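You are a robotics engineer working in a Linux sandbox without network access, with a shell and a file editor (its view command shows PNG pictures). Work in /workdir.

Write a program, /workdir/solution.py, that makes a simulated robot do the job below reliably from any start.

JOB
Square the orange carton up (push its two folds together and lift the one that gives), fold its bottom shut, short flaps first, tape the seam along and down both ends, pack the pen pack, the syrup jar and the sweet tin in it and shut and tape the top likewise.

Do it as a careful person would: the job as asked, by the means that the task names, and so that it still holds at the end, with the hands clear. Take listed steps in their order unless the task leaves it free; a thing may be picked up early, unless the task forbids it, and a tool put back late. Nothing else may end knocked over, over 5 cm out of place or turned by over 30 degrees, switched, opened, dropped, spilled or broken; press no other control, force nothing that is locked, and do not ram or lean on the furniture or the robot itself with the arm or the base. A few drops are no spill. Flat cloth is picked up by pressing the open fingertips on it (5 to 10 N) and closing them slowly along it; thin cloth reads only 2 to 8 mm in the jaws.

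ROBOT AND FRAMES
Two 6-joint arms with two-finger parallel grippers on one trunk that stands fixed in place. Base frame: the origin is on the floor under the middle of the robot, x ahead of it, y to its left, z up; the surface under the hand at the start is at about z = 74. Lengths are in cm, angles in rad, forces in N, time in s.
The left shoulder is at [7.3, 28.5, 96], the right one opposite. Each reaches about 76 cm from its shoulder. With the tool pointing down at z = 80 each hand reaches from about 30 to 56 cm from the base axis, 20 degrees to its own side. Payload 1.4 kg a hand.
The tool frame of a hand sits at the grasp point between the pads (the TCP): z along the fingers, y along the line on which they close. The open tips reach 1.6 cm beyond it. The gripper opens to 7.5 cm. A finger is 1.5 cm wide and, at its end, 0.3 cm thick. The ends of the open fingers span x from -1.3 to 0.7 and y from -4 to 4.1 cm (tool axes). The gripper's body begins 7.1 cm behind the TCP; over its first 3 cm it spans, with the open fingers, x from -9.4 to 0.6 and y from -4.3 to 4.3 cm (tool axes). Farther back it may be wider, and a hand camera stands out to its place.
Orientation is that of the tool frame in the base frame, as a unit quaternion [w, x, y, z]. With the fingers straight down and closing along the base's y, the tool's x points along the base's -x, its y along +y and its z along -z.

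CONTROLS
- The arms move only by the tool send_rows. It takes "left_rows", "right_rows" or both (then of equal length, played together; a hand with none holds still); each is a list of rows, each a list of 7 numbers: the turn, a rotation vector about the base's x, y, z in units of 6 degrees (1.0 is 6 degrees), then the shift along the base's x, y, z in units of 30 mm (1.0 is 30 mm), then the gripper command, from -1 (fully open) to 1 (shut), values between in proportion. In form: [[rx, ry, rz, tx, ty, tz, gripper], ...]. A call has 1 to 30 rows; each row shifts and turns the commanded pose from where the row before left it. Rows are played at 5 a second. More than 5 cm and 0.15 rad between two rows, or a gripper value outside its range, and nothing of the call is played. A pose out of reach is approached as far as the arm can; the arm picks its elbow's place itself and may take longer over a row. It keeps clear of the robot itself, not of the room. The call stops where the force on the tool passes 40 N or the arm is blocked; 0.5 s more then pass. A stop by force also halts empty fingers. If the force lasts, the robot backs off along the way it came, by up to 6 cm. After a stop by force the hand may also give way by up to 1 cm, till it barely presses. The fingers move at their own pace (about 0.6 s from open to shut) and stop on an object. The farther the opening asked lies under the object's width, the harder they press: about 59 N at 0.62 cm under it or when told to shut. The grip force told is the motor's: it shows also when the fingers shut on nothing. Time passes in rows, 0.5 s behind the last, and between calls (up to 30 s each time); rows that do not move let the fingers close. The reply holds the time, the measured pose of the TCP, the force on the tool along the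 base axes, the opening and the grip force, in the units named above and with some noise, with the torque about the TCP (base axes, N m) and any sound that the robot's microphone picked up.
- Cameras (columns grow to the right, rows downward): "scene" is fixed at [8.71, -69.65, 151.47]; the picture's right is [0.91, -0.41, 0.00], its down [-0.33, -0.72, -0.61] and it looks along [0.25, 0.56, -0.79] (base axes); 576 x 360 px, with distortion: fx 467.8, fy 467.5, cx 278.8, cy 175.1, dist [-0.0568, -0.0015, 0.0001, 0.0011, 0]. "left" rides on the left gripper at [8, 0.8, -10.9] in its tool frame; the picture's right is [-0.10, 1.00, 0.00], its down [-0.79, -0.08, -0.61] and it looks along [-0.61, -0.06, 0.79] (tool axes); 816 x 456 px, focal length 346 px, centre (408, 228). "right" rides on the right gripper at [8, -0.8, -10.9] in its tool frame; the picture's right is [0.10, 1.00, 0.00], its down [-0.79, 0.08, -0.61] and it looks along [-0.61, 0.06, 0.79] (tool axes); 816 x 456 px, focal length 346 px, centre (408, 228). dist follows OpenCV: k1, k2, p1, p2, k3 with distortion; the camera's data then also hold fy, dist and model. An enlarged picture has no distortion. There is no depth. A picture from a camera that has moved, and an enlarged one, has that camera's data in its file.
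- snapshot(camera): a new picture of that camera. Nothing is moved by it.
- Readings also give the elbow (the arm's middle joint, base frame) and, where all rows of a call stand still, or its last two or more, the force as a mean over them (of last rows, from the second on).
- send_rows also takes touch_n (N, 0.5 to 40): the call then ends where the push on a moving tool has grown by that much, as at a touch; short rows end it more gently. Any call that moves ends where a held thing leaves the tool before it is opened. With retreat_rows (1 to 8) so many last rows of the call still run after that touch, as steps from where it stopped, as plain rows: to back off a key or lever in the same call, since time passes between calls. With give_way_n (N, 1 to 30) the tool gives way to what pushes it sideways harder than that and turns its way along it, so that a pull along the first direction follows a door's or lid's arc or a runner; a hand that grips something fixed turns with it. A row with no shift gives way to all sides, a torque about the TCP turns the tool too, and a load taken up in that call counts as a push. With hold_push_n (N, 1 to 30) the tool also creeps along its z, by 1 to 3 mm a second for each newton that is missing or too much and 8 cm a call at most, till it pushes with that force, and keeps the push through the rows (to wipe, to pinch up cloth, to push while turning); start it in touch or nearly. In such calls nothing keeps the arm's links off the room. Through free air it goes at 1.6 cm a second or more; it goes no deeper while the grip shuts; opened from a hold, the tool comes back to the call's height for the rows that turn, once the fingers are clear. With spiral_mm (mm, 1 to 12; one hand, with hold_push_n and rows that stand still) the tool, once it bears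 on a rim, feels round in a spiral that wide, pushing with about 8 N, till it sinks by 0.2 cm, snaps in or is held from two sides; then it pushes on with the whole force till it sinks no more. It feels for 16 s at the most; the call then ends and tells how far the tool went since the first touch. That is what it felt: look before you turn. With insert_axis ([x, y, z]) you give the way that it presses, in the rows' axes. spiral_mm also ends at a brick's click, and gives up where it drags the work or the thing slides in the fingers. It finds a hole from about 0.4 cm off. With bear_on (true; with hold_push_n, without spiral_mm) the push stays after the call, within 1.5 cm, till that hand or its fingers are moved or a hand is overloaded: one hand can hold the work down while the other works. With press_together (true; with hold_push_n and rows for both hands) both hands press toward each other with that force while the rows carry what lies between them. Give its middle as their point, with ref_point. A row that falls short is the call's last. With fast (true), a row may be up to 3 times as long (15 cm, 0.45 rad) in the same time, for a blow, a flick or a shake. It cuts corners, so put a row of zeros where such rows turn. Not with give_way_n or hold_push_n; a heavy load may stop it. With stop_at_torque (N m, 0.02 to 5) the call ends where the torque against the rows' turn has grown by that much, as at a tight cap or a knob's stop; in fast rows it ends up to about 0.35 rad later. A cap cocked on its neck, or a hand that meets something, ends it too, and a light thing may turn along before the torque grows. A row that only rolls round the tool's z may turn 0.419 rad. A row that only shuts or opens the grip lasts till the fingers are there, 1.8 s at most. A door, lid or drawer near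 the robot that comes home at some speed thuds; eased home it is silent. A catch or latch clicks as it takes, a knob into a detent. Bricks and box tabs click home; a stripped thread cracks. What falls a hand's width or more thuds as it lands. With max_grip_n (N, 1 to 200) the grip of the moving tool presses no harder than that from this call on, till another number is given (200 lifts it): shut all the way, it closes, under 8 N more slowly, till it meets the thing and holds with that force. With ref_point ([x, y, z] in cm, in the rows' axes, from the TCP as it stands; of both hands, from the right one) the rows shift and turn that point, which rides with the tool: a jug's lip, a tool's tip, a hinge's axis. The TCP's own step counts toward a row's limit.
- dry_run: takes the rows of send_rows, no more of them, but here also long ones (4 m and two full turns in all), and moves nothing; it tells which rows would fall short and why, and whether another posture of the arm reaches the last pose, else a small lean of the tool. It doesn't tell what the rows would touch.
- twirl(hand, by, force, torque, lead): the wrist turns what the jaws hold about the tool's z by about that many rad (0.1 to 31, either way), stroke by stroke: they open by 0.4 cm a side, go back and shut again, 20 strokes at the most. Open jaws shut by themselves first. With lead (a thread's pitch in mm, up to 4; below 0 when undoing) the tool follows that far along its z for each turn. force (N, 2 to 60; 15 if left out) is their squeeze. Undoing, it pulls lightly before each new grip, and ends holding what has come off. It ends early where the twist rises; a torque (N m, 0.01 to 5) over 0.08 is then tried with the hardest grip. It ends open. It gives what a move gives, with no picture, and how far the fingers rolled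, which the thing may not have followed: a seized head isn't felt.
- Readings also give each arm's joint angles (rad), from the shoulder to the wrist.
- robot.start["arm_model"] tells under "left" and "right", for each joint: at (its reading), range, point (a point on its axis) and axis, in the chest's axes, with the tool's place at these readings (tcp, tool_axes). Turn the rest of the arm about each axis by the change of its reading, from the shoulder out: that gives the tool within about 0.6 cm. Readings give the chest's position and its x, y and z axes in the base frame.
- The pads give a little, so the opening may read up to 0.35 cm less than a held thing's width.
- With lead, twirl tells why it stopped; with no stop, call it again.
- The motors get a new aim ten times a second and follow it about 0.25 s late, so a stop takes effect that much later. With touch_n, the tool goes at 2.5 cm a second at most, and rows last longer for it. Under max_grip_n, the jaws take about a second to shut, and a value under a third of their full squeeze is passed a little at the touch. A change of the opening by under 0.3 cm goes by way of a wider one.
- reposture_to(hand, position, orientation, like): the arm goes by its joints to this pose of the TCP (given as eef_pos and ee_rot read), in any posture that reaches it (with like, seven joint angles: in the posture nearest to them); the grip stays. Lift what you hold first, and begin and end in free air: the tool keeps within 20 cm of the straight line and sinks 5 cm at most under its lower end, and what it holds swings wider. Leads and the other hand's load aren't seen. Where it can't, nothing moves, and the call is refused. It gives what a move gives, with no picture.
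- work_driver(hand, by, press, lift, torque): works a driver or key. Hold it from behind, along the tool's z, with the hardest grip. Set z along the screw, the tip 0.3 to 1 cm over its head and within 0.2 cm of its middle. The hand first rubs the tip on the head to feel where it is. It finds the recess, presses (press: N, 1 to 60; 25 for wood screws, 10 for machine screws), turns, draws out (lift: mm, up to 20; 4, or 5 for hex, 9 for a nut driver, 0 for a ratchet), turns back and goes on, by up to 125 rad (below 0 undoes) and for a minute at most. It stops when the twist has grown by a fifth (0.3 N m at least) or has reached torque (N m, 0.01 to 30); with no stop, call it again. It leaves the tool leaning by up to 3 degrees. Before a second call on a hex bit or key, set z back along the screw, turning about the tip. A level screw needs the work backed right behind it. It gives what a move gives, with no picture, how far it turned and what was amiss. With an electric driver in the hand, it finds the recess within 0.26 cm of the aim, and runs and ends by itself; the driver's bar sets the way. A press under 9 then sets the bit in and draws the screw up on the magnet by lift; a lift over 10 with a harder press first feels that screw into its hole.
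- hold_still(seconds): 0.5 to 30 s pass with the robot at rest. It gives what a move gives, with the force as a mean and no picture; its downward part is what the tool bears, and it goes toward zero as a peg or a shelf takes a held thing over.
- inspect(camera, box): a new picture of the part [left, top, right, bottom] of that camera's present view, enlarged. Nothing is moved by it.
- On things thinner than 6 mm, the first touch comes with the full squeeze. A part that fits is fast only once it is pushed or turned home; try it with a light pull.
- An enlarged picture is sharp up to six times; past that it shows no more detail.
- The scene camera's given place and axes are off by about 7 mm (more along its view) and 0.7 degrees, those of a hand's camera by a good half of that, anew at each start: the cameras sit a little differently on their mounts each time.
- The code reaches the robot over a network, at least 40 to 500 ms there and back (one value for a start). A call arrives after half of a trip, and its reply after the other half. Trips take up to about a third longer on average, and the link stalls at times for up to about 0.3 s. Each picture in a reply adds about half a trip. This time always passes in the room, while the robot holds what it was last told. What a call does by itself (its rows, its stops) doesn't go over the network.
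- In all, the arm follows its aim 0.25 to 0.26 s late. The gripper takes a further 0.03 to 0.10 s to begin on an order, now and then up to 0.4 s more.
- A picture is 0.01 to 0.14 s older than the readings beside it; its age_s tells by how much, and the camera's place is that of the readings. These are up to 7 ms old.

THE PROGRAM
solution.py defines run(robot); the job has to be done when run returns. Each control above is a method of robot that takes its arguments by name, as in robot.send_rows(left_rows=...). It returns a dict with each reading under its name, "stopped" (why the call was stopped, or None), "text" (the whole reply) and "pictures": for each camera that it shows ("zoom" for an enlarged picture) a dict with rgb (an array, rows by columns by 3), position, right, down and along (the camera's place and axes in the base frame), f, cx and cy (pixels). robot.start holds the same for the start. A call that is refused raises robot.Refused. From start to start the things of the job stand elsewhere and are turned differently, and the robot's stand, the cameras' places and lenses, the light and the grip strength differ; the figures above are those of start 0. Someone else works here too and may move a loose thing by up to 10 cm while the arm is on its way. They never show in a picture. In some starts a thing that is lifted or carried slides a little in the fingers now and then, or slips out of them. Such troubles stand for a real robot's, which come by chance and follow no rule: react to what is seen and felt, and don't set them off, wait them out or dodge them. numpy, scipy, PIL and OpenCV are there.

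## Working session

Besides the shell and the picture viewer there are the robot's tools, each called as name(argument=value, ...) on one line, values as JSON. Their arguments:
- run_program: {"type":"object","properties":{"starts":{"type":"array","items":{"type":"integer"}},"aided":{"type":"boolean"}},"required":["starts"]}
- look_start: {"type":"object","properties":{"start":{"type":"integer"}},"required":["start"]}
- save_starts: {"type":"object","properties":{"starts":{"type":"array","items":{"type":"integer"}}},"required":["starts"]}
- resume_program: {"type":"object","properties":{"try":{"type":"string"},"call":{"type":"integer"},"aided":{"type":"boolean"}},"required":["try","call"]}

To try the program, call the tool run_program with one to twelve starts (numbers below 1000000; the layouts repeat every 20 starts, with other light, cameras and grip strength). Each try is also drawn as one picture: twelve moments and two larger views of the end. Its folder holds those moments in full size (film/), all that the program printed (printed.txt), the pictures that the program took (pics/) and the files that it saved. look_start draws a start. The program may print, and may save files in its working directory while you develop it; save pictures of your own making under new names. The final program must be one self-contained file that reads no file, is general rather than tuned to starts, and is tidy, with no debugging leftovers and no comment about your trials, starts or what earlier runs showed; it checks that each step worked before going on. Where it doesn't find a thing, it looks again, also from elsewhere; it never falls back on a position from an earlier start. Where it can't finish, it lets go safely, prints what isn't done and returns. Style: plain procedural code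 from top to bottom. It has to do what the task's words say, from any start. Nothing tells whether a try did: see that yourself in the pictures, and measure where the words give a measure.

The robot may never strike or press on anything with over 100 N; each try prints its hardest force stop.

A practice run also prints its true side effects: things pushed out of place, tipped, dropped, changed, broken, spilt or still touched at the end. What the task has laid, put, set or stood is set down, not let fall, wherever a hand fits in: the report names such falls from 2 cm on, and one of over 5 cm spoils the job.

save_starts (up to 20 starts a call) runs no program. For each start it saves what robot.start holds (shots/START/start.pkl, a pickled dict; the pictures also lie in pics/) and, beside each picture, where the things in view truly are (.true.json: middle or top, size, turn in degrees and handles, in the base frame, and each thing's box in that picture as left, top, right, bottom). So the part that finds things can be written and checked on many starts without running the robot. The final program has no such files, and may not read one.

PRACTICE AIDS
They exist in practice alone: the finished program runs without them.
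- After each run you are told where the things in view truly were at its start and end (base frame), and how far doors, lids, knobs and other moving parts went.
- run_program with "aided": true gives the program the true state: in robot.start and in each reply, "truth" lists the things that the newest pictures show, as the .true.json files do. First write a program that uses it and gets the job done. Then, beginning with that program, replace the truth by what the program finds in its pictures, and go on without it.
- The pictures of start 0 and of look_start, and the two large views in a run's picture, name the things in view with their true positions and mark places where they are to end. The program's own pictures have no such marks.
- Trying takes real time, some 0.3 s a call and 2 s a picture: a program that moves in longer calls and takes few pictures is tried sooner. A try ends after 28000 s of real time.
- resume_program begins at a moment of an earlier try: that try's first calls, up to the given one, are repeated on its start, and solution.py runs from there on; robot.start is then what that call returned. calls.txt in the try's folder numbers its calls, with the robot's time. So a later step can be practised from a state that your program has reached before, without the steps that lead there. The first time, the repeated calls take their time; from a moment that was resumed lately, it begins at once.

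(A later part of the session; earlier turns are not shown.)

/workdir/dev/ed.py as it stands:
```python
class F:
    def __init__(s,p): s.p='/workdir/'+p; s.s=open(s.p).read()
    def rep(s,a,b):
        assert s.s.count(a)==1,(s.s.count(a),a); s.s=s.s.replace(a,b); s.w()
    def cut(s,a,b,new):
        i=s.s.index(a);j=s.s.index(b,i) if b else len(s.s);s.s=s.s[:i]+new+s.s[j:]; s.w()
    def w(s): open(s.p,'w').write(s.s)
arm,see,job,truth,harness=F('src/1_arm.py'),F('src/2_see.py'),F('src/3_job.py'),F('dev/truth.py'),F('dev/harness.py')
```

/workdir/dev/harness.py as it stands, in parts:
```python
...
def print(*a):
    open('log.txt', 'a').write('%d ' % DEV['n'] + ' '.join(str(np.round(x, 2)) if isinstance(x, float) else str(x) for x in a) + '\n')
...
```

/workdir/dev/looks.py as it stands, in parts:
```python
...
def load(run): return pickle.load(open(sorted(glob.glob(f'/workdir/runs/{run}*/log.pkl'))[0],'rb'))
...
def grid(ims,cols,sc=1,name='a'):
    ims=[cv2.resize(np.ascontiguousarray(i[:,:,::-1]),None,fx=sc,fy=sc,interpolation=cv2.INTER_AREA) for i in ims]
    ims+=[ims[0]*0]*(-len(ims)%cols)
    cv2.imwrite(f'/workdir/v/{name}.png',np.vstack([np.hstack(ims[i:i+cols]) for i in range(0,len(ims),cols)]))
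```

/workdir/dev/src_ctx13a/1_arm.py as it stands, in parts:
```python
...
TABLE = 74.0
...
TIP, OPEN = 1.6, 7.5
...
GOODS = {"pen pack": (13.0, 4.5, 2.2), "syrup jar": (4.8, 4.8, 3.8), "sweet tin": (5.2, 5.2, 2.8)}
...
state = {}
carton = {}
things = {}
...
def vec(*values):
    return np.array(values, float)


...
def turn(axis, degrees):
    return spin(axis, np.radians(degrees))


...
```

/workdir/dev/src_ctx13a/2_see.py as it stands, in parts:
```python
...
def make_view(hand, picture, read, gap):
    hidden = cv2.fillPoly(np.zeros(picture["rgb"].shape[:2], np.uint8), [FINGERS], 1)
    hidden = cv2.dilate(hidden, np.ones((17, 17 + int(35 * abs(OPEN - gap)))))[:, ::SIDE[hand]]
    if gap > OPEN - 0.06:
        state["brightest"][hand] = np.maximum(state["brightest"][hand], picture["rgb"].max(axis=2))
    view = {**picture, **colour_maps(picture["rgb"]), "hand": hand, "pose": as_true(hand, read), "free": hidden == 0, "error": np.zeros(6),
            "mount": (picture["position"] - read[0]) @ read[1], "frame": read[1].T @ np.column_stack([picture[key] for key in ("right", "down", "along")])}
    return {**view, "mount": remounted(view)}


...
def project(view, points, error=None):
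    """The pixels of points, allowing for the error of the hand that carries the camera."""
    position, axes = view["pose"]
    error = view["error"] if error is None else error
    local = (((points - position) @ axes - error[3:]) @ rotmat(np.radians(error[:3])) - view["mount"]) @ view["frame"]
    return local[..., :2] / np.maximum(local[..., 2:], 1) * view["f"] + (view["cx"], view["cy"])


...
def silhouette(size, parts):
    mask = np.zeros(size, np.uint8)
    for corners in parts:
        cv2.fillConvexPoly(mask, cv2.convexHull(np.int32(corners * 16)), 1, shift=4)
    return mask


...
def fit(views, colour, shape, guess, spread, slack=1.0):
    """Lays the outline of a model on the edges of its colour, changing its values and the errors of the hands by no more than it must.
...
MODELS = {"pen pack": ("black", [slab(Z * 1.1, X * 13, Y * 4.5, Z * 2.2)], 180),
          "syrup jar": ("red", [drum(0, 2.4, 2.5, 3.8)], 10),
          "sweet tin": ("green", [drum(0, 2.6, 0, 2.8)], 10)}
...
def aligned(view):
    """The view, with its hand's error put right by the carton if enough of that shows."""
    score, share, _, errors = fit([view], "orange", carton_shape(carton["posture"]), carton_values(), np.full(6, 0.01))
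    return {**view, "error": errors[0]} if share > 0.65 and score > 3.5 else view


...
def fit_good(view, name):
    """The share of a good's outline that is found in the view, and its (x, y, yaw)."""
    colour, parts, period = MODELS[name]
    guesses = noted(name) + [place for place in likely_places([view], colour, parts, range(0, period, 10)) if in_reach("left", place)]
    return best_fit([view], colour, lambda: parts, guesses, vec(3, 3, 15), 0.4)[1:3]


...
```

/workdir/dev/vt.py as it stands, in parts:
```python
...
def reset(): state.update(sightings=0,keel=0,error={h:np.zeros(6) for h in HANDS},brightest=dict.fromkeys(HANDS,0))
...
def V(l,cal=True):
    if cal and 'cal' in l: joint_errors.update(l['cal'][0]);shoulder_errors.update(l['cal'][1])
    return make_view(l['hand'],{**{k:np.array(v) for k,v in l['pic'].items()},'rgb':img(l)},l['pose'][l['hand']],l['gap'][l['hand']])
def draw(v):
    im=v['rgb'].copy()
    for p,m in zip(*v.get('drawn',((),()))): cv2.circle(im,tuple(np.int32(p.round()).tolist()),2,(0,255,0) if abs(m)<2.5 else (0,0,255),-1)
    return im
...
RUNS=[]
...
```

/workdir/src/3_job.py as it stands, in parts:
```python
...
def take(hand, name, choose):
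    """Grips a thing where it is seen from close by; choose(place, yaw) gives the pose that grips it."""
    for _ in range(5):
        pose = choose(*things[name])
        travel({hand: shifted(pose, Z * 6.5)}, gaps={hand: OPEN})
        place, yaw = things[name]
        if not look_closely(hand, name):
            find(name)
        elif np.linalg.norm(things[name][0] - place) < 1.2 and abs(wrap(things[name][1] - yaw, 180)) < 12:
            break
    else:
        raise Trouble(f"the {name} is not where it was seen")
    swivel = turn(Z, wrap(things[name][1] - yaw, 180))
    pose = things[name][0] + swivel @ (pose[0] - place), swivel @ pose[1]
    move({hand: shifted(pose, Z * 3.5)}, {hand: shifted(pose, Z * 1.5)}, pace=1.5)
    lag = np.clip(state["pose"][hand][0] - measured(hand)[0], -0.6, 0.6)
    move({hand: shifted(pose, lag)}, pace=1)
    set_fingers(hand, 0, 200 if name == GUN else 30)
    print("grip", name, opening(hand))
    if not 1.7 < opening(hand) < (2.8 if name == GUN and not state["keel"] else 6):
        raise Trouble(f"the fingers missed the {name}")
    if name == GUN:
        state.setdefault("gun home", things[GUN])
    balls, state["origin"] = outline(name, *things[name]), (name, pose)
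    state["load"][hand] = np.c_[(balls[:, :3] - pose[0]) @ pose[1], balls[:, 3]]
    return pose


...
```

run_program(starts=[43,46,52,58], aided=true)

```text
start 43: the program ran to its end; ended at 307 s after 232 calls; force stops 0; side effects: kit syrup was dropped, not set down; kit pens was dropped, not set down; kit eyes was dropped, not set down; pen pack was let fall 13 cm into its place; syrup jar was let fall 18 cm into its place; sweet tin was let fall 8 cm into its place; picture: runs/088_start43/film.png
truly, at the start (base frame, cm): orange carton middle [36.3, -14.2, 74.2], turned -74.0 degrees; pen pack middle [55.1, 28.9, 75.1], turned -26.0 degrees; orange carton inside top [31.6, -15.6, 81.8], turned -74.0 degrees; syrup jar middle [38.4, 11.5, 75.9], turned 105.0 degrees; sweet tin middle [37.2, 2.0, 75.4], turned 91.0 degrees; orange carton front bottom flap middle [27.3, -16.9, 74.2], turned to 0.0 degrees (shut 90.0, open 0.0); orange carton back bottom flap middle [31.6, -31.2, 75.1], turned to 0.0 degrees (shut 90.0, open 0.0); orange carton left bottom flap middle [26.9, -13.9, 74.8], turned to 0.0 degrees (shut 90.0, open 0.0); orange carton back wall middle [40.6, -28.6, 75.1], turned to 178.0 degrees (shut 90.0, open 0.0); orange carton left wall middle [35.5, -11.3, 74.8], turned to 2.0 degrees (shut 90.0, open 0.0); orange carton front top flap middle [45.3, -11.6, 74.2], turned to 0.0 degrees (shut 90.0, open 0.0); orange carton back top flap middle [49.6, -25.9, 75.1], turned to 0.0 degrees (shut 90.0, open 0.0); orange carton left top flap middle [44.1, -8.8, 74.8], turned to 0.0 degrees (shut 90.0, open 0.0); red tape gun middle [42.0, -46.2, 76.9], turned 2.0 degrees; leaflet middle [67.8, -12.1, 87.3], turned -94.0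 degrees
truly, at the end (base frame, cm): orange carton middle [36.3, -14.2, 74.2], turned -74.0 degrees; pen pack middle [42.0, 22.2, 75.1], turned 2.0 degrees; orange carton inside top [31.6, -15.6, 81.8], turned -74.0 degrees; syrup jar middle [36.1, 27.9, 75.9], turned 132.0 degrees; sweet tin middle [55.6, 27.1, 76.6], turned 96.0 degrees; orange carton back bottom flap middle [31.6, -31.2, 75.1], turned to 0.0 degrees (shut 90.0, open 0.0); orange carton right bottom flap middle [32.8, -34.0, 74.4], turned to -0.0 degrees (shut 90.0, open 0.0); red tape gun middle [42.0, -46.2, 76.9], turned 2.0 degrees; orange carton right wall middle [41.4, -31.5, 74.4], turned to 2.0 degrees (shut 90.0, open 0.0); orange carton back wall middle [40.6, -28.6, 75.1], turned to 178.0 degrees (shut 90.0, open 0.0); orange carton front bottom flap middle [27.3, -16.9, 74.2], turned to 0.0 degrees (shut 90.0, open 0.0); orange carton left bottom flap middle [26.9, -13.9, 74.8], turned to 0.0 degrees (shut 90.0, open 0.0); orange carton right top flap middle [50.1, -28.9, 74.4], turned to -0.0 degrees (shut 90.0, open 0.0); orange carton back top flap middle [49.6, -25.9, 75.1], turned to 0.0 degrees (shut 90.0, open 0.0); orange carton left wall middle [35.5, -11.3, 74.8], turned to 2.0 degrees (shut 90.0, open 0.0)
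truly, parts that move: orange carton front bottom flap turns from 90 (shut) to 0 (open) degrees: 0 at the start, 0 to 0 on the way, 0 at the end; orange carton back bottom flap turns from 90 (shut) to 0 (open) degrees: 0 at the start, 0 to 0 on the way, 0 at the end; orange carton left bottom flap turns from 90 (shut) to 0 (open) degrees: 0 at the start, 0 to 0 on the way, 0 at the end; orange carton back wall turns from 90 (shut) to 0 (open) degrees: 178 at the start, 178 to 178 on the way, 178 at the end; orange carton left wall turns from 90 (shut) to 0 (open) degrees: 2 at the start, 2 to 2 on the way, 2 at the end; orange carton front top flap turns from 90 (shut) to 0 (open) degrees: 0 at the start, 0 to 0 on the way, 0 at the end; orange carton back top flap turns from 90 (shut) to 0 (open) degrees: 0 at the start, 0 to 0 on the way, 0 at the end; orange carton left top flap turns from 90 (shut) to 0 (open) degrees: 0 at the start, 0 to 0 on the way, 0 at the end

start 46: the program ran to its end; ended at 533 s after 352 calls; force stops 0; side effects: kit syrup on the floor; kit syrup was dropped, not set down; kit pens was dropped, not set down; kit eyes was dropped, not set down; pen pack was let fall 10 cm into its place; sweet tin was let fall 11 cm into its place; picture: runs/088_start46/film.png
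truly, at the start (base frame, cm): orange carton middle [42.8, -22.3, 74.2], turned -102.0 degrees; pen pack middle [59.3, 13.6, 75.1], turned -83.0 degrees; orange carton inside top [37.9, -21.3, 81.8], turned -102.0 degrees; syrup jar middle [34.2, 9.0, 75.9], turned 12.0 degrees; sweet tin middle [57.2, -6.3, 75.4], turned -74.0 degrees; orange carton back bottom flap middle [30.4, -35.0, 75.1], turned to 0.0 degrees (shut 90.0, open 0.0); orange carton front bottom flap middle [33.6, -20.3, 74.2], turned to 0.0 degrees (shut 90.0, open 0.0); orange carton right bottom flap middle [30.1, -38.0, 74.4], turned to -0.0 degrees (shut 90.0, open 0.0); orange carton back wall middle [39.5, -37.0, 75.1], turned to 178.0 degrees (shut 90.0, open 0.0); orange carton left bottom flap middle [34.6, -17.5, 74.8], turned to 0.0 degrees (shut 90.0, open 0.0); orange carton right wall middle [38.9, -39.9, 74.4], turned to 2.0 degrees (shut 90.0, open 0.0); orange carton left wall middle [43.4, -19.4, 74.8], turned to 2.0 degrees (shut 90.0, open 0.0); orange carton back top flap middle [48.7, -39.0, 75.1], turned to 0.0 degrees (shut 90.0, open 0.0); orange carton front top flap middle [51.9, -24.4, 74.2], turned to 0.0 degrees (shut 90.0, open 0.0); orange carton left top flap middle [52.2, -21.3, 74.8], turned to 0.0 degrees (shut 90.0, open 0.0); red tape gun middle [53.7, -62.3, 76.9], turned 29.0 degrees
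truly, at the end (base frame, cm): orange carton middle [42.8, -22.3, 74.2], turned -102.0 degrees; pen pack middle [40.0, 20.5, 75.1], turned 0.0 degrees; orange carton inside top [37.9, -21.3, 81.8], turned -102.0 degrees; syrup jar middle [-57.4, 82.9, 2.4], turned 178.0 degrees; sweet tin middle [50.6, 15.8, 75.4], turned -4.0 degrees; orange carton right bottom flap middle [30.1, -38.0, 74.4], turned to -0.0 degrees (shut 90.0, open 0.0); orange carton back bottom flap middle [30.4, -35.0, 75.1], turned to 0.0 degrees (shut 90.0, open 0.0); orange carton right wall middle [38.9, -39.9, 74.4], turned to 2.0 degrees (shut 90.0, open 0.0); orange carton back wall middle [39.5, -37.0, 75.1], turned to 178.0 degrees (shut 90.0, open 0.0); orange carton front bottom flap middle [33.6, -20.3, 74.2], turned to 0.0 degrees (shut 90.0, open 0.0); orange carton right top flap middle [47.7, -41.9, 74.4], turned to -0.0 degrees (shut 90.0, open 0.0); orange carton back top flap middle [48.7, -39.0, 75.1], turned to 0.0 degrees (shut 90.0, open 0.0); orange carton left bottom flap middle [34.6, -17.5, 74.8], turned to 0.0 degrees (shut 90.0, open 0.0); orange carton left wall middle [43.4, -19.4, 74.8], turned to 2.0 degrees (shut 90.0, open 0.0); orange carton front top flap middle [51.9, -24.4, 74.2], turned to 0.0 degrees (shut 90.0, open 0.0)
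truly, parts that move: orange carton back bottom flap turns from 90 (shut) to 0 (open) degrees: 0 at the start, 0 to 0 on the way, 0 at the end; orange carton front bottom flap turns from 90 (shut) to 0 (open) degrees: 0 at the start, 0 to 0 on the way, 0 at the end; orange carton right bottom flap turns from 90 (shut) to 0 (open) degrees: -0 at the start, -0 to -0 on the way, -0 at the end; orange carton back wall turns from 90 (shut) to 0 (open) degrees: 178 at the start, 178 to 178 on the way, 178 at the end; orange carton left bottom flap turns from 90 (shut) to 0 (open) degrees: 0 at the start, 0 to 0 on the way, 0 at the end; orange carton right wall turns from 90 (shut) to 0 (open) degrees: 2 at the start, 2 to 2 on the way, 2 at the end; orange carton left wall turns from 90 (shut) to 0 (open) degrees: 2 at the start, 2 to 2 on the way, 2 at the end; orange carton back top flap turns from 90 (shut) to 0 (open) degrees: 0 at the start, 0 to 0 on the way, 0 at the end

start 52: the program ran to its end; ended at 521 s after 376 calls; force stops 0; side effects: kit pens was dropped, not set down; kit syrup was dropped, not set down; kit eyes was dropped, not set down; pen pack was let fall 12 cm into its place; syrup jar was let fall 7 cm into its place; sweet tin was let fall 13 cm into its place; picture: runs/088_start52/film.png
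truly, at the start (base frame, cm): orange carton middle [38.5, -15.9, 74.2], turned -87.0 degrees; pen pack middle [54.8, 3.8, 75.1], turned 80.0 degrees; orange carton inside top [33.5, -16.2, 81.8], turned -87.0 degrees; syrup jar middle [29.9, 9.2, 75.9], turned 95.0 degrees; sweet tin middle [37.8, 4.5, 75.4], turned 136.0 degrees; orange carton back wall middle [39.2, -30.9, 75.1], turned to 178.0 degrees (shut 90.0, open 0.0); orange carton back bottom flap middle [29.9, -31.4, 75.1], turned to 0.0 degrees (shut 90.0, open 0.0); orange carton right wall middle [39.4, -33.9, 74.4], turned to 2.0 degrees (shut 90.0, open 0.0); orange carton right bottom flap middle [30.4, -34.4, 74.4], turned to -0.0 degrees (shut 90.0, open 0.0); orange carton back top flap middle [48.6, -30.4, 75.1], turned to 0.0 degrees (shut 90.0, open 0.0); orange carton front bottom flap middle [29.1, -16.4, 74.2], turned to 0.0 degrees (shut 90.0, open 0.0); orange carton left wall middle [38.3, -12.9, 74.8], turned to 2.0 degrees (shut 90.0, open 0.0); orange carton left bottom flap middle [29.3, -13.4, 74.8], turned to 0.0 degrees (shut 90.0, open 0.0); orange carton front top flap middle [47.8, -15.5, 74.2], turned to 0.0 degrees (shut 90.0, open 0.0); orange carton left top flap middle [47.3, -12.5, 74.8], turned to 0.0 degrees (shut 90.0, open 0.0); leaflet middle [70.6, -27.7, 87.3], turned -91.0 degrees
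truly, at the end (base frame, cm): orange carton middle [38.5, -15.9, 74.2], turned -87.0 degrees; pen pack middle [48.1, 19.7, 75.1], turned 152.0 degrees; orange carton inside top [33.5, -16.2, 81.8], turned -87.0 degrees; syrup jar middle [36.4, 23.6, 75.9], turned 150.0 degrees; sweet tin middle [50.8, 26.3, 76.6], turned 161.0 degrees; orange carton right bottom flap middle [30.4, -34.4, 74.4], turned to -0.0 degrees (shut 90.0, open 0.0); orange carton back bottom flap middle [29.9, -31.4, 75.1], turned to 0.0 degrees (shut 90.0, open 0.0); orange carton left bottom flap middle [29.3, -13.4, 74.8], turned to 0.0 degrees (shut 90.0, open 0.0); orange carton front bottom flap middle [29.1, -16.4, 74.2], turned to 0.0 degrees (shut 90.0, open 0.0); orange carton right wall middle [39.4, -33.9, 74.4], turned to 2.0 degrees (shut 90.0, open 0.0); orange carton left wall middle [38.3, -12.9, 74.8], turned to 2.0 degrees (shut 90.0, open 0.0); orange carton back wall middle [39.2, -30.9, 75.1], turned to 178.0 degrees (shut 90.0, open 0.0); orange carton left top flap middle [47.3, -12.5, 74.8], turned to 0.0 degrees (shut 90.0, open 0.0); orange carton right top flap middle [48.4, -33.5, 74.4], turned to -0.0 degrees (shut 90.0, open 0.0); orange carton back top flap middle [48.6, -30.4, 75.1], turned to 0.0 degrees (shut 90.0, open 0.0); orange carton front top flap middle [47.8, -15.5, 74.2], turned to 0.0 degrees (shut 90.0, open 0.0)
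truly, parts that move: orange carton back wall turns from 90 (shut) to 0 (open) degrees: 178 at the start, 178 to 178 on the way, 178 at the end; orange carton back bottom flap turns from 90 (shut) to 0 (open) degrees: 0 at the start, 0 to 0 on the way, 0 at the end; orange carton right wall turns from 90 (shut) to 0 (open) degrees: 2 at the start, 2 to 2 on the way, 2 at the end; orange carton right bottom flap turns from 90 (shut) to 0 (open) degrees: -0 at the start, -0 to -0 on the way, -0 at the end; orange carton back top flap turns from 90 (shut) to 0 (open) degrees: 0 at the start, 0 to 0 on the way, 0 at the end; orange carton front bottom flap turns from 90 (shut) to 0 (open) degrees: 0 at the start, 0 to 0 on the way, 0 at the end; orange carton left wall turns from 90 (shut) to 0 (open) degrees: 2 at the start, 2 to 2 on the way, 2 at the end; orange carton left bottom flap turns from 90 (shut) to 0 (open) degrees: 0 at the start, 0 to 0 on the way, 0 at the end

start 58: the program ran to its end; ended at 233 s after 201 calls; force stops 0; side effects: kit eyes was dropped, not set down; kit pens was dropped, not set down; kit syrup was dropped, not set down; pen pack was let fall 14 cm into its place; syrup jar was let fall 12 cm into its place; sweet tin was let fall 16 cm into its place; picture: runs/088_start58/film.png
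truly, at the start (base frame, cm): orange carton middle [33.8, -3.1, 74.2], turned -76.0 degrees; pen pack middle [52.5, 2.1, 75.1], turned -57.0 degrees; orange carton inside top [29.0, -4.3, 81.8], turned -76.0 degrees; syrup jar middle [55.7, 31.8, 75.9], turned -92.0 degrees; sweet tin middle [44.6, 18.7, 75.4], turned 117.0 degrees; orange carton left bottom flap middle [24.4, -2.4, 74.8], turned to 0.0 degrees (shut 90.0, open 0.0); orange carton front bottom flap middle [24.7, -5.4, 74.2], turned to 0.0 degrees (shut 90.0, open 0.0); orange carton left wall middle [33.1, -0.2, 74.8], turned to 2.0 degrees (shut 90.0, open 0.0); orange carton back bottom flap middle [28.4, -19.9, 75.1], turned to 0.0 degrees (shut 90.0, open 0.0); orange carton back wall middle [37.5, -17.6, 75.1], turned to 178.0 degrees (shut 90.0, open 0.0); orange carton left top flap middle [41.8, 2.0, 74.8], turned to 0.0 degrees (shut 90.0, open 0.0); orange carton front top flap middle [42.9, -0.8, 74.2], turned to 0.0 degrees (shut 90.0, open 0.0); orange carton back top flap middle [46.6, -15.3, 75.1], turned to 0.0 degrees (shut 90.0, open 0.0)
truly, at the end (base frame, cm): orange carton middle [33.8, -3.1, 74.2], turned -76.0 degrees; pen pack middle [39.7, 25.8, 75.1], turned 0.0 degrees; orange carton inside top [29.0, -4.3, 81.8], turned -76.0 degrees; syrup jar middle [54.2, 29.9, 75.9], turned -92.0 degrees; sweet tin middle [48.3, 19.4, 75.4], turned 50.0 degrees; orange carton left bottom flap middle [24.4, -2.4, 74.8], turned to 0.0 degrees (shut 90.0, open 0.0); orange carton front bottom flap middle [24.7, -5.4, 74.2], turned to 0.0 degrees (shut 90.0, open 0.0); orange carton left wall middle [33.1, -0.2, 74.8], turned to 2.0 degrees (shut 90.0, open 0.0); orange carton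 left top flap middle [41.8, 2.0, 74.8], turned to 0.0 degrees (shut 90.0, open 0.0); red tape gun middle [40.1, -46.2, 76.9], turned 9.0 degrees; orange carton back bottom flap middle [28.4, -19.9, 75.1], turned to 0.0 degrees (shut 90.0, open 0.0); orange carton front top flap middle [42.9, -0.8, 74.2], turned to 0.0 degrees (shut 90.0, open 0.0); orange carton right bottom flap middle [29.5, -22.8, 74.4], turned to -0.0 degrees (shut 90.0, open 0.0); orange carton back wall middle [37.5, -17.6, 75.1], turned to 178.0 degrees (shut 90.0, open 0.0); orange carton right wall middle [38.2, -20.6, 74.4], turned to 2.0 degrees (shut 90.0, open 0.0); orange carton back top flap middle [46.6, -15.3, 75.1], turned to 0.0 degrees (shut 90.0, open 0.0)
truly, parts that move: orange carton left bottom flap turns from 90 (shut) to 0 (open) degrees: 0 at the start, 0 to 0 on the way, 0 at the end; orange carton front bottom flap turns from 90 (shut) to 0 (open) degrees: 0 at the start, 0 to 0 on the way, 0 at the end; orange carton left wall turns from 90 (shut) to 0 (open) degrees: 2 at the start, 2 to 2 on the way, 2 at the end; orange carton back bottom flap turns from 90 (shut) to 0 (open) degrees: 0 at the start, 0 to 0 on the way, 0 at the end; orange carton back wall turns from 90 (shut) to 0 (open) degrees: 178 at the start, 178 to 178 on the way, 178 at the end; orange carton left top flap turns from 90 (shut) to 0 (open) degrees: 0 at the start, 0 to 0 on the way, 0 at the end; orange carton front top flap turns from 90 (shut) to 0 (open) degrees: 0 at the start, 0 to 0 on the way, 0 at the end; orange carton back top flap turns from 90 (shut) to 0 (open) degrees: 0 at the start, 0 to 0 on the way, 0 at the end
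```

```bash
cd /workdir && for d in runs/088*; do echo "## $d"; grep -E "DROP|DONE|EXC|Trouble| T[0-9]|grip|NOT" $d/log.txt | grep -v '!' | sed -E 's/Trouble while trying to move the goods aside/TR/; s/grip [a-z]+ /G/; s/DROP [a-z]+ /DROP/; s/\[[-0-9., ]+\] [-0-9.]+//' | cut -c1-70 | tr '\n' '|' | cut -c1-2600; echo; done
```

```text
## runs/088_start43
11 Gjar 4.7|23 Gtin 5.03|33 Gpack 4.48|33 DROPpack 10.64|42 pen NOT .72 |42 tin NOT .56 |44 pen NOT .00 |46 pen NOT .50 |48 pen NOT .47 |55 Gpack 4.44|65 Gtin 5.07|65 DROPtin 7.94|74 pen NOT .67 |74 tin NOT .53 |85 Gpack 4.44|85 DROPpack 15.32|94 pen NOT .70 |94 tin NOT .65 |105 Gpack 4.44|105 DROPpack 5.52|114 pen NOT .71 |114 tin NOT .59 |121 Gtin 5.03|121 DROPtin 18.99|130 pen NOT .73 |130 tin NOT .45 |137 Gtin 5.07|137 DROPtin 11.3|146 pen NOT .71 |146 tin NOT .00 |153 Gtin 5.07|167 Gpack 4.44|167 DROPpack 10.16|176 pen NOT .73 |183 Gpack 4.44|193 Gjar 4.66|193 DROPjar 19.21|202 pen NOT .69 |204 pen NOT .70 |206 pen NOT .52 |208 pen NOT .62 |215 Gtin 5.03|215 DROPtin 10.09|224 pen NOT .70 |224 tin 58,27 .89 E2.3 T86|226 pen NOT .71 |228 pen NOT .55 |230 pen NOT .68 |232 DONE|

## runs/088_start46
6 pen NOT .00 |8 pen NOT .74 |10 pen NOT .72 |12 pen NOT .65 |14 pen NOT .00 |21 Gpack 4.44|31 Gjar 4.68|41 Gtin 5.04|51 Gjar 4.68|51 DROPjar 14.71|60 pen NOT .73 |60 tin NOT .65 |67 Gjar 4.68|77 Gjar 4.68|77 DROPjar 14.24|86 pen NOT .69 |86 tin NOT .65 |93 Gtin 5.07|93 DROPtin 13.51|102 tin NOT .62  T34 |104 tin NOT .50  T34 |106 tin NOT .54  T34 |108 tin NOT .59  T34 |110 tin 52,18 .62 E1.4 T34|115 Gpack 4.44|115 DROPpack 9.25|124 pen 43,18,8 .76 E0.2 T15|124 tin NOT .00 |128 pen 44,18,9 .54 E0.4 T15|131 Gpack 4.47|141 Gpack 4.44|141 DROPpack 11.94|150 pen NOT .73  T14 |150 tin NOT .09 |152 pen NOT .70  T14 |154 pen NOT .50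  T14 |156 pen NOT .71  T14 |158 pen 43,18,14 .70 E0.4 T14|160 pen 44,19,19 .54 E1.9 T14|162 pen 44,19,19 .58 E1.6 T14|165 Gpack 4.65|175 Gtin 5.07|175 DROPtin 9.99|184 tin NOT .45 |199 Gpack 0.0|207 pen NOT .37 |207 tin NOT .53 |209 pen NOT .39 |211 pen NOT .66 |213 pen NOT .51 |215 pen NOT .40 |217 pen NOT .39 |221 pen NOT .23 |223 pen NOT .08 |227 pen NOT .47 |229 pen NOT .00 |233 pen NOT .27 |235 pen NOT .00 |239 pen NOT .29 |241 pen NOT .00 |245 pen NOT .44 |247 pen NOT .00 |249 TR: the pen pack is not where it was seen.|256 pen NOT .00 |256 tin NOT .48 |260 pen NOT .42 |262 pen NOT .00 |266 pen NOT .43 |268 pen NOT .00 |272 pen NOT .22 |274 pen NOT .00 |278 pen NOT .20 |280 pen NOT .00 |284 pen NOT .21 |286 pen NOT .00 |288 TR: the pen pack is not where it was seen.|295 pen NOT .00 |295 tin NOT .45 |299 pen NOT .15 |301 pen NOT .00 |305 pen NOT .28 |307 pen NOT .00 |311 pen NOT .15 |318 Gpack 4.44|328 Gjar 4.68|328 DROPjar 8.87|338 jar NOT .00  T88 |338 tin NOT .50 |340 jar NOT .00  T88 |342 jar NOT .00  T88 |344 jar NOT .00  T88 |346 jar NOT .00  T88 |348 jar NOT .00  T88 |350 jar NOT .00  T88 |352 jar NOT .00  T88 |352 EXC Defeat('the syrup jar cannot be found') ['experiment:1761', 'f|

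## runs/088_start52
11 Gpack 4.45|21 Gjar 4.67|31 Gtin 5.05|41 Gjar 4.67|41 DROPjar 11.84|50 pen NOT .68 |57 Gjar 4.7|67 Gjar 4.67|67 DROPjar 13.83|76 pen NOT .72 |83 Gjar 4.67|95 Gpack 4.45|95 DROPpack 9.95|104 pen NOT .67 |113 Gpack 0.0|113 TR: the fingers missed the pen pack.|125 Gpack 4.45|137 Gtin 5.05|137 DROPtin 19.35|146 pen NOT .64 |155 Gtin 5.03|155 DROPtin 14.79|164 pen NOT .60 |164 tin NOT .50  T86 |166 tin NOT .00  T86 |168 tin NOT .56  T86 |170 tin NOT .69  T86 |172 tin NOT .52  T86 |174 tin NOT .00  T86 |176 tin 53,26 .60 E2.6 T86|181 Gjar 4.67|181 DROPjar 8.08|190 pen NOT .58 |190 tin NOT .43  T86 |192 tin NOT .00  T86 |194 tin NOT .67  T86 |196 tin NOT .65  T86 |198 tin NOT .45  T86 |200 tin NOT .00  T86 |202 tin 53,26 .67 E2.5 T86|207 Gjar 4.67|214 tin NOT .27  T86 |216 tin NOT .43  T86 |218 tin NOT .00  T86 |220 tin NOT .67  T86 |222 tin NOT .65  T86 |224 tin NOT .45  T86 |226 tin NOT .00  T86 |228 tin 53,26 .67 E2.7 T86|230 tin NOT .26  T86 |232 tin NOT .45  T86 |234 tin NOT .00  T86 |236 tin NOT .64  T86 |238 tin NOT .67  T86 |240 tin NOT .44  T86 |242 tin NOT .00  T86 |244 tin 53,26 .73 E2.5 T86|246 tin NOT .27  T86 |248 tin NOT .47  T86 |250 tin NOT .00  T86 |252 tin NOT .60  T86 |254 tin NOT .68  T86 |256 tin NOT .45  T86 |258 tin NOT .00  T86 |260 tin 53,26 .60 E2.6 T86|262 tin NOT .29  T86 |264 tin NOT .43  T86 |266 tin NOT .00  T86 |268 tin NOT .67  T86 |270 tin NOT .65  T86 |272 tin NOT .45  T86 |274 tin NOT .00  T86 |276 tin 53,26 .67 E2.6 T86|278 tin NOT .27  T86 |280 tin NOT .43  T86 |282 tin NOT .00  T86 |284 tin NOT .56  T86 |286 tin NOT .67  T86 |288 tin NOT .45  T86 |290 tin NOT .00  T86 |292 tin 54,26 .67 E2.8 T86|300 pen NOT .58 |300 tin NOT .45  T86 |302 pen NOT .69 |302 tin NOT .00  T86 |304 pen NOT .70 |304 tin NOT .60  T86 |306 pen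 NOT .55 |306 tin NOT .68  T86 |308 tin NOT .45  T86 |310 tin NOT .00  T86 |312 tin 54,26 .67 E2.9 T86|317 Gpack 4.45|317 DROPpack 12.7|326 pen NOT .46 |326 tin NOT .43  T86 |328 tin NOT .00  T86 |330 tin NOT .67  T86 |332 tin NOT .67  T86 |334 tin NOT .45  T86 |336 tin NOT .00  T86 |338 tin 53,26 .67 E2.5 T86|345 Gpack 4.45|355 Gjar 4.7|355 DROPjar 9.23|364 pen NOT .66 |364 tin NOT .43  T86 |366 tin NOT .00  T86 |368 tin NOT .60  T86 |370 tin NOT .65  T86 |372 tin NOT .45  T86 |374 tin NOT .00  T86 |376 tin 54,26 .67 E2.9 T86|376 DONE|

## runs/088_start58
6 tin NOT .64 |8 tin NOT .00 |15 Gpack 4.45|25 Gpack 4.45|25 DROPpack 5.19|34 tin NOT .56 |41 Gtin 4.99|51 Gtin 5.08|51 DROPtin 9.21|60 tin NOT .62 |62 tin NOT .00 |69 Gjar 4.71|69 DROPjar 14.76|77 tin NOT .62 |79 tin NOT .00 |90 Gpack 4.45|90 DROPpack 15.88|99 tin NOT .62 |101 tin NOT .00 |112 Gpack 4.45|112 DROPpack 14.36|121 tin NOT .58 |123 tin NOT .00 |130 Gjar 4.68|130 DROPjar 12.7|139 tin NOT .62 |141 tin NOT .00 |148 Gtin 5.06|148 DROPtin 16.13|157 tin NOT .46 |159 tin NOT .00 |179 tin NOT .46 |181 tin NOT .00 |188 Gtin 5.04|188 DROPtin 16.47|197 tin NOT .44 |199 tin NOT .00 |201 DONE|
```

```bash
cd /workdir && awk '$1>=184 && $1<=233' runs/088_start46/log.txt | grep pen | tr '\n' '|'; echo; awk '$1>=104 && $1<=125' runs/088_start52/log.txt | grep pen| tr '\n' '|'; echo;  awk '$1<=25' runs/087_start40/log.txt | grep pen| tr '\n' '|'; cat dev/looks.py dev/vthings.py; cat > /tmp/a.py <<'E'
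from vt import *
ims=[]
for r,ns in (('088_start46',(184,190,196,219,225,60)),('088_start52',(106,110,164)),('087_start40',(6,8,10))):
    for l in load(r)['looks']:
        if l['n'] in ns and l['hand']=='left' or (l['n']==5 and r[2]=='7'):
            carton.update(l['carton']);things.clear();things.update(l['things']);v=V(l)
            if l['kind']!='look_closely': v=aligned(v)
            s,val=fit_good(v,'pen pack')
            if val is not None: fit([v],'black',lambda:MODELS['pen pack'][1],val,vec(.1,.1,.1),.4)
            im=draw(v);cv2.putText(im,f"{r[-2:]} {l['n']} {s:.2f} {val}",(5,30),0,.9,(255,0,255),2);ims.append(cv2.resize(im,(544,304)))
ims=ims[:12]
while len(ims)%3: ims.append(ims[0]*0)
cv2.imwrite('v/a.png',np.vstack([np.hstack(ims[i:i+3]) for i in range(0,len(ims),3)])[...,::-1])
E
./py /tmp/a.py
```

```text
184 pen 39,21,1 .88 E0.3|188 pen 35,21,1 .88 E4.0|190 pen 39,21,1 .70 E0.4|192 pen 35,21,1 .86 E4.1|194 pen 39,21,1 .68 E0.3|196 pen 39,21,1 .83 E0.0|199 grip pen pack 0.0|199 tr the fingers missed the pen pack|207 pen NOT .37 |209 pen NOT .39 |211 pen NOT .66 |213 pen NOT .51 |215 pen NOT .40 |217 pen NOT .39 |219 pen 23,-16,89 .67 E46.6|221 pen NOT .23 |223 pen NOT .08 |225 pen 24,-15,90 .81 E45.3|227 pen NOT .47 |229 pen NOT .00 |231 pen 24,-14,90 .81 E45.0|233 pen NOT .27 |
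104 pen NOT .67 |106 pen 43,15,-1 .92 E1.6|108 pen 42,17,0 .96 E0.2|110 pen 42,17,-0 .91 E0.2|113 grip pen pack 0.0|113 Trouble while trying to move the goods aside: the fingers missed the pen pack.|120 pen 37,14,-4 .89 E0.9|122 pen 37,14,-4 .86 E0.1|125 grip pen pack 4.45|
6 pen 38,1,-3 .93 E0.6|10 pen 38,-0,-4 .82 E0.3|13 grip pen pack 0.0|13 Trouble while trying to move the goods aside: the fingers missed the pen pack.|20 pen 38,4,-11 .94 E0.4|22 pen 37,3,-12 .83 E0.3|25 grip pen pack 4.46|import pickle,cv2,numpy as np,glob,sys
def load(run): return pickle.load(open(sorted(glob.glob(f'/workdir/runs/{run}*/log.pkl'))[0],'rb'))
def img(l): return cv2.imdecode(l['pic']['rgb'],1)
def grid(ims,cols,sc=1,name='a'):
    ims=[cv2.resize(np.ascontiguousarray(i[:,:,::-1]),None,fx=sc,fy=sc,interpolation=cv2.INTER_AREA) for i in ims]
    ims+=[ims[0]*0]*(-len(ims)%cols)
    cv2.imwrite(f'/workdir/v/{name}.png',np.vstack([np.hstack(ims[i:i+cols]) for i in range(0,len(ims),cols)]))
from vt import *
from multiprocessing import Pool
def one(r):
  L=load(r)['looks'];R=[];reset()
  carton.update(dict.fromkeys(WALLS,0),centre=FLAT_PLACE,seam=0,shear=0)
  match_carton([V(L[0]),V(L[1])],['flat'])
  for i,l in enumerate(L):
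    if l['kind']!='close' and i>5: continue
    v=V(l) if i>5 else aligned(V(l))
    for n in MODELS:
      if (n==GUN)!=(l['hand']=='right') or n not in l['truth'] or l.get('name',n)!=n: continue
      things.clear()
      if i>5: things[n]=(l['things'][n][0]+(.7,-.7,0),l['things'][n][1]+3)
      ok=match_thing(v,n,.01);s=float(DEV['share']);p=things.get(n,(0,0));pl,yaw=true_thing(l,n)
      R.append((r,i,l['kind'],n,n in l['seen'],s,np.linalg.norm(p[0]-pl),wrap(p[1]-yaw,MODELS[n][2])))
  return R
R=sum(Pool(2).map(one,[r for r in RUNS if r[:3]=='062' or r in('068_start1',)]),[]);pickle.dump(R,open('/tmp/R.pkl','wb'))
for n in MODELS:
  for k in('close','survey'):
    A=[x for x in R if x[3]==n and x[2]==k]
    print(n,k,' '.join('%d/%.1f'%(x[5]*100,x[6])+('/%d'%x[7] if MODELS[n][2]>10 and abs(x[7])>4 else '')+('(%s#%d)'%(x[0][9:],x[1]) if x[5]>.6 and x[6]>2.5 else '') for x in sorted(A,key=lambda x:x[5])))
```

View /workdir/v/a.png

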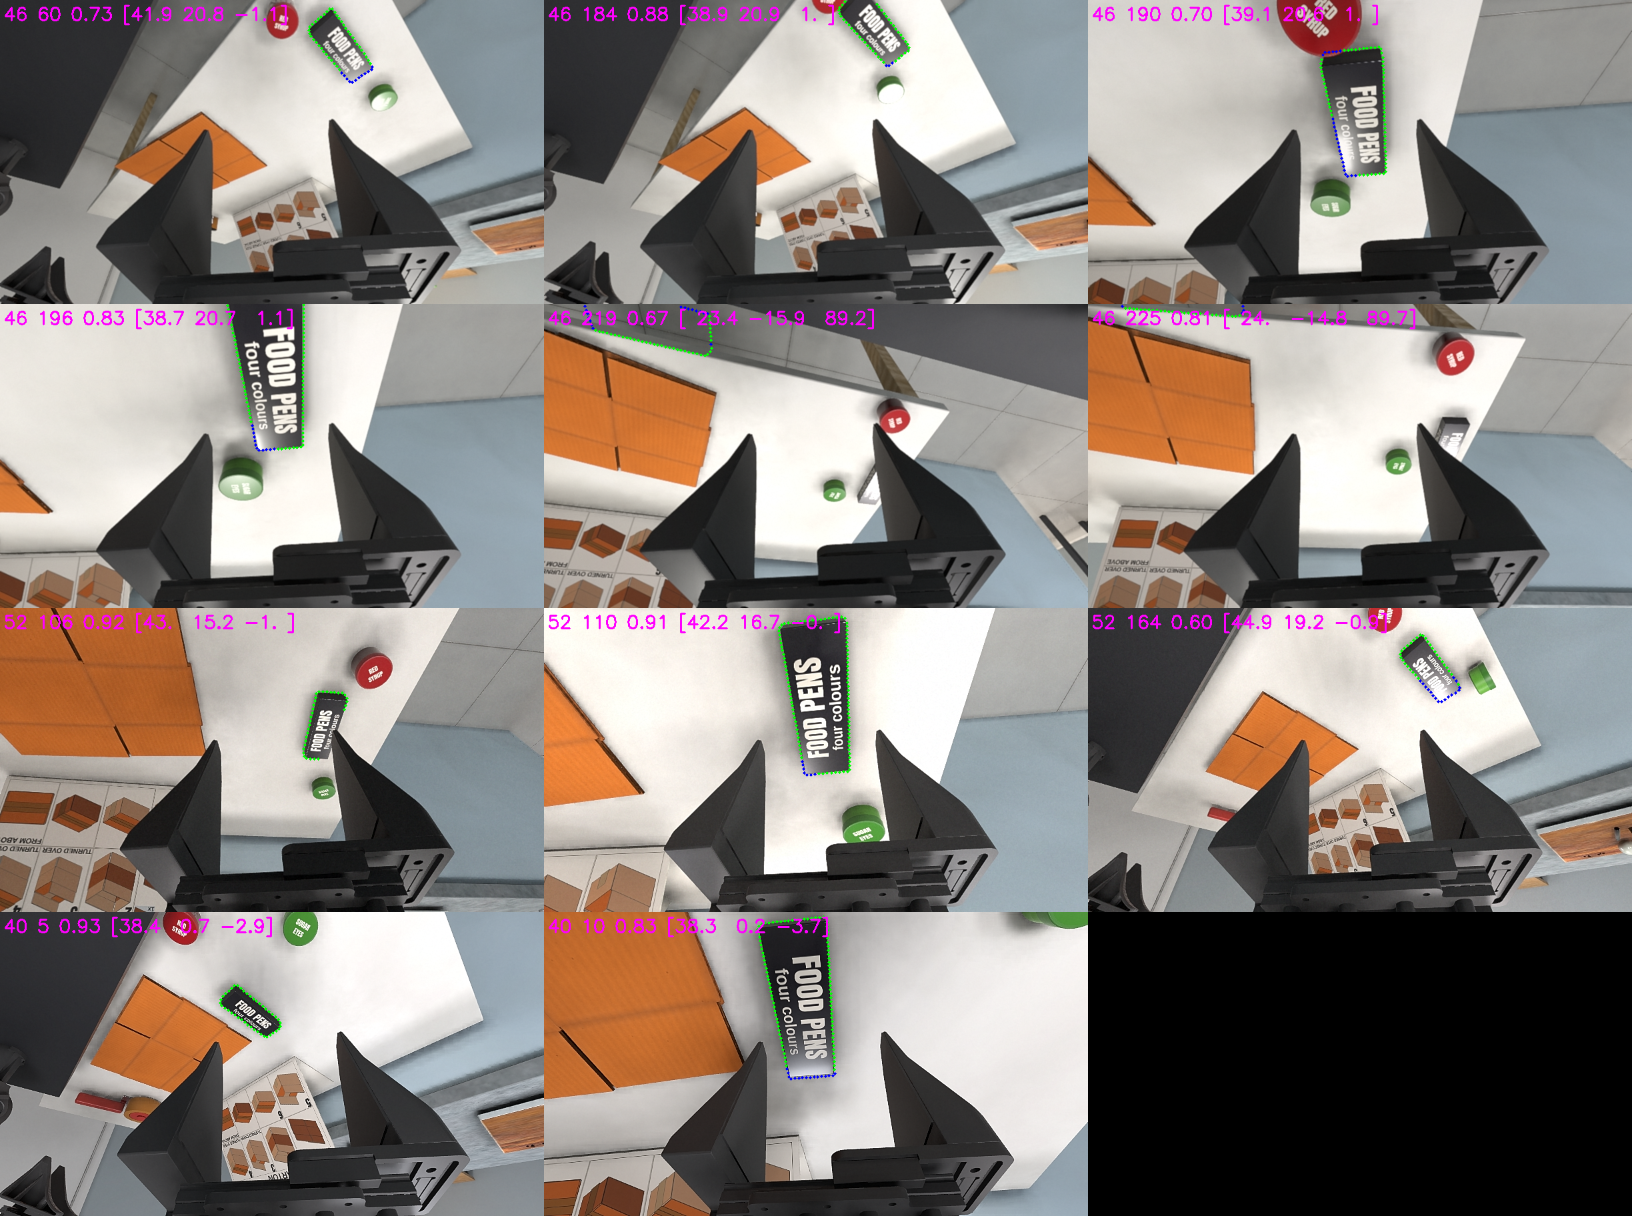

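```bash
cd /workdir && cat > dev/goodset.py <<'E'
from vt import *
S=[];keys=set()
for r in RUNS:
    if int(r[:3])<79: continue
    for l in load(r)['looks']:
        if l['hand']!='left' or l['kind'] not in('find','<dictcomp>','look_closely') or 'cal' not in l: continue
        if not all(n in l['truth'] for n in GOODS): continue
        k=(r[4:],*np.round(l['pose']['left'][0]/2),*[tuple(np.round(vec(*l['truth'][n]['centre'])/2)) for n in GOODS],l['carton']['posture'])
        if k in keys: continue
        keys.add(k);l['tag']=f"{r[:3]}_{r[9:]}@{l['n']}";S.append(l)
pickle.dump(S,open('/tmp/goodset.pkl','wb'));print(len(S),sum(l['kind']=='look_closely' for l in S))
E
./py dev/goodset.py; cat > /tmp/a.py <<'E'
from vt import *
from multiprocessing import Pool
S=pickle.load(open('/tmp/goodset.pkl','rb'))
def one(i):
    l=S[i];carton.update(l['carton']);things.clear();things.update(l['things']);reset();v=V(l);close=l['kind']=='look_closely';R=[]
    if not close: v=aligned(v)
    for n in GOODS:
        s,val=fit_good(v,n)
        if val is None: continue
        col,parts,_=MODELS[n]
        px=project(v,parts[0]@turn(Z,val[2]).T+vec(*val[:2],TABLE));m=silhouette(v['free'].shape,[px]);area=cv2.contourArea(cv2.convexHull(np.float32(px)))
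        ring=(cv2.dilate(m,np.ones((31,31)))-cv2.dilate(m,np.ones((11,11))))*v['free'];m=m*v['free']
        t=l['truth'][n]
        R.append(dict(i=i,tag=l['tag'],close=close,own=l.get('name')==n,n=n,s=s,vis=m.sum()/area,fin=(m*v[col]).sum()/(m.sum()+1),fr=(ring*v[col]).sum()/(ring.sum()+1),e=np.linalg.norm(val[:2]-t['centre'][:2]),tilt=t.get('tilt',0),seen=n in l['seen'],val=val))
    return R
R=sum(Pool(2).map(one,range(len(S))),[]);pickle.dump(R,open('/tmp/R.pkl','wb'))
for n in GOODS:
    for c in (0,1):
        A=[x for x in R if x['n']==n and x['close']==c and x['s']>=.45]
        F=[x for x in A if x['e']>(2 if c else 3.5)];T=[x for x in A if x['e']<=(2 if c else 3.5)]
        print(n,c,len(T),'true pct',*[k+str(np.round(np.percentile([x[k] for x in T],(0,5,25,50,95,100))*100).astype(int)) for k in('s','vis','fin','fr')])
        print('   false',len(F),' '.join('%d/v%d/i%d/r%d/e%d'%(x['s']*100,x['vis']*100,x['fin']*100,x['fr']*100,x['e']) for x in sorted(F,key=lambda x:-x['s'])[:30]))
E
time ./py /tmp/a.py
```

```text
355 208multiprocessing.pool.RemoteTraceback: 
"""
Traceback (most recent call last):
  File "/tmp/a.py", line 5, in one
    l=S[i];carton.update(l['carton']);things.clear();things.update(l['things']);reset();v=V(l);close=l['kind']=='look_closely';R=[]
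                                                                                          ~^^^
  File "/workdir/dev/vt.py", line 10, in V
    return make_view(l['hand'],{**{k:np.array(v) for k,v in l['pic'].items()},'rgb':img(l)},l['pose'][l['hand']],l['gap'][l['hand']])
  File "<string>", line 46, in make_view
  File "<string>", line 31, in remounted
TypeError: 'int' object is not subscriptable
"""

The above exception was the direct cause of the following exception:

Traceback (most recent call last):
  File "/tmp/a.py", line 16, in <module>
    R=sum(Pool(2).map(one,range(len(S))),[]);pickle.dump(R,open('/tmp/R.pkl','wb'))
          ~~~~~~~~~~~^^^^^^^^^^^^^^^^^^^
TypeError: 'int' object is not subscriptable

real	0m40.987s
user	1m18.004s
sys	0m0.244s
```

```bash
cd /workdir && cp /tmp/a.py dev/vgood.py && cat > /tmp/b.py <<'E'
from ed import *
see.rep('''    if gap > OPEN - 0.06:
        state["brightest"][hand] = np.maximum(state["brightest"][hand], picture["rgb"].max(axis=2))
''','''    state["brightest"][hand] = np.maximum(state["brightest"][hand], picture["rgb"].max(axis=2) * (gap > OPEN - 0.06))
''')
E
./py /tmp/b.py; time ./py dev/vgood.py
```

```text
pen pack 0 112 true pct s[48 57 70 83 94 96] vis[ 19  25  58 101 104 105] fin[31 39 53 69 87 92] fr[ 0  0  0  0  6 18]
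   false 17 81/v16/i55/r6/e45 71/v38/i68/r13/e31 69/v38/i66/r14/e29 67/v83/i70/r6/e46 64/v49/i85/r29/e23 63/v84/i72/r7/e45 59/v58/i97/r30/e30 57/v79/i73/r15/e32 55/v79/i73/r16/e30 55/v79/i75/r16/e27 54/v78/i83/r20/e27 54/v81/i96/r16/e28 54/v81/i96/r15/e28 53/v81/i74/r16/e27 53/v82/i75/r18/e27 52/v82/i79/r17/e27 50/v80/i70/r23/e43
pen pack 1 111 true pct s[47 58 75 82 97 97] vis[  1   6  66  92 102 103] fin[28 53 68 79 95 97] fr[ 0  0  0  1 12 25]
   false 24 94/v63/i64/r0/e30 87/v40/i84/r2/e4 87/v39/i86/r2/e3 86/v40/i80/r3/e4 86/v41/i90/r2/e3 85/v38/i78/r3/e4 85/v37/i87/r2/e3 85/v42/i80/r3/e4 85/v42/i79/r2/e4 83/v42/i92/r2/e4 83/v44/i79/r3/e4 81/v4/i86/r37/e2 75/v9/i84/r11/e52 72/v18/i57/r0/e3 70/v21/i95/r0/e41 62/v25/i65/r16/e22 62/v2/i69/r0/e2 55/v28/i79/r21/e59 53/v29/i81/r23/e59 53/v30/i87/r29/e66 51/v27/i86/r26/e64 50/v2/i49/r0/e5 50/v28/i81/r22/e58 45/v103/i91/r13/e29
syrup jar 0 115 true pct s[57 75 85 88 92 93] vis[ 13  32  63 103 106 108] fin[36 72 80 82 86 90] fr[0 0 0 0 1 2]
   false 0 
syrup jar 1 102 true pct s[46 67 88 94 95 96] vis[  1   8  62 102 103 104] fin[31 46 79 82 91 95] fr[ 0  0  0  0  9 20]
   false 1 46/v57/i82/r9/e2
sweet tin 0 109 true pct s[45 46 65 81 89 90] vis[  8  24  80 103 106 106] fin[26 30 50 73 81 93] fr[0 0 0 0 1 1]
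   false 1 52/v106/i57/r0/e4
sweet tin 1 123 true pct s[45 68 87 92 96 96] vis[  3  12  62 101 103 104] fin[34 47 71 79 88 93] fr[0 0 0 0 1 6]
   false 1 57/v28/i53/r6/e2
real	0m51.961s
user	1m41.415s
sys	0m0.266s
```

```bash
cd /workdir && cat > dev/vgood2.py <<'E'
from vt import *
S=pickle.load(open('/tmp/goodset.pkl','rb'));R=pickle.load(open('/tmp/R.pkl','rb'));ims=[]
for x in sorted([x for x in R if eval(sys.argv[1],dict(x))],key=lambda x:-x['s'])[:int(sys.argv[2]) if len(sys.argv)>2 else 12]:
    l=S[x['i']];carton.update(l['carton']);reset();v=V(l)
    if not x['close']: v=aligned(v)
    col,parts,_=MODELS[x['n']];val=x['val'];im=v['rgb'].copy()
    cv2.polylines(im,[cv2.convexHull(np.int32(project(v,parts[0]@turn(Z,val[2]).T+vec(*val[:2],TABLE))))],True,(0,255,0),2)
    cv2.putText(im,f"{x['tag']} {x['s']:.2f} e{x['e']:.0f} {'own'*x['own']}",(5,440),0,1,(255,0,255),2);ims.append(im)
grid(ims,4,.45)
E
./py dev/vgood2.py "n=='pen pack' and s>.56 and (e>10 or e>3 and s>.86)"
```

```text
(no output)
```

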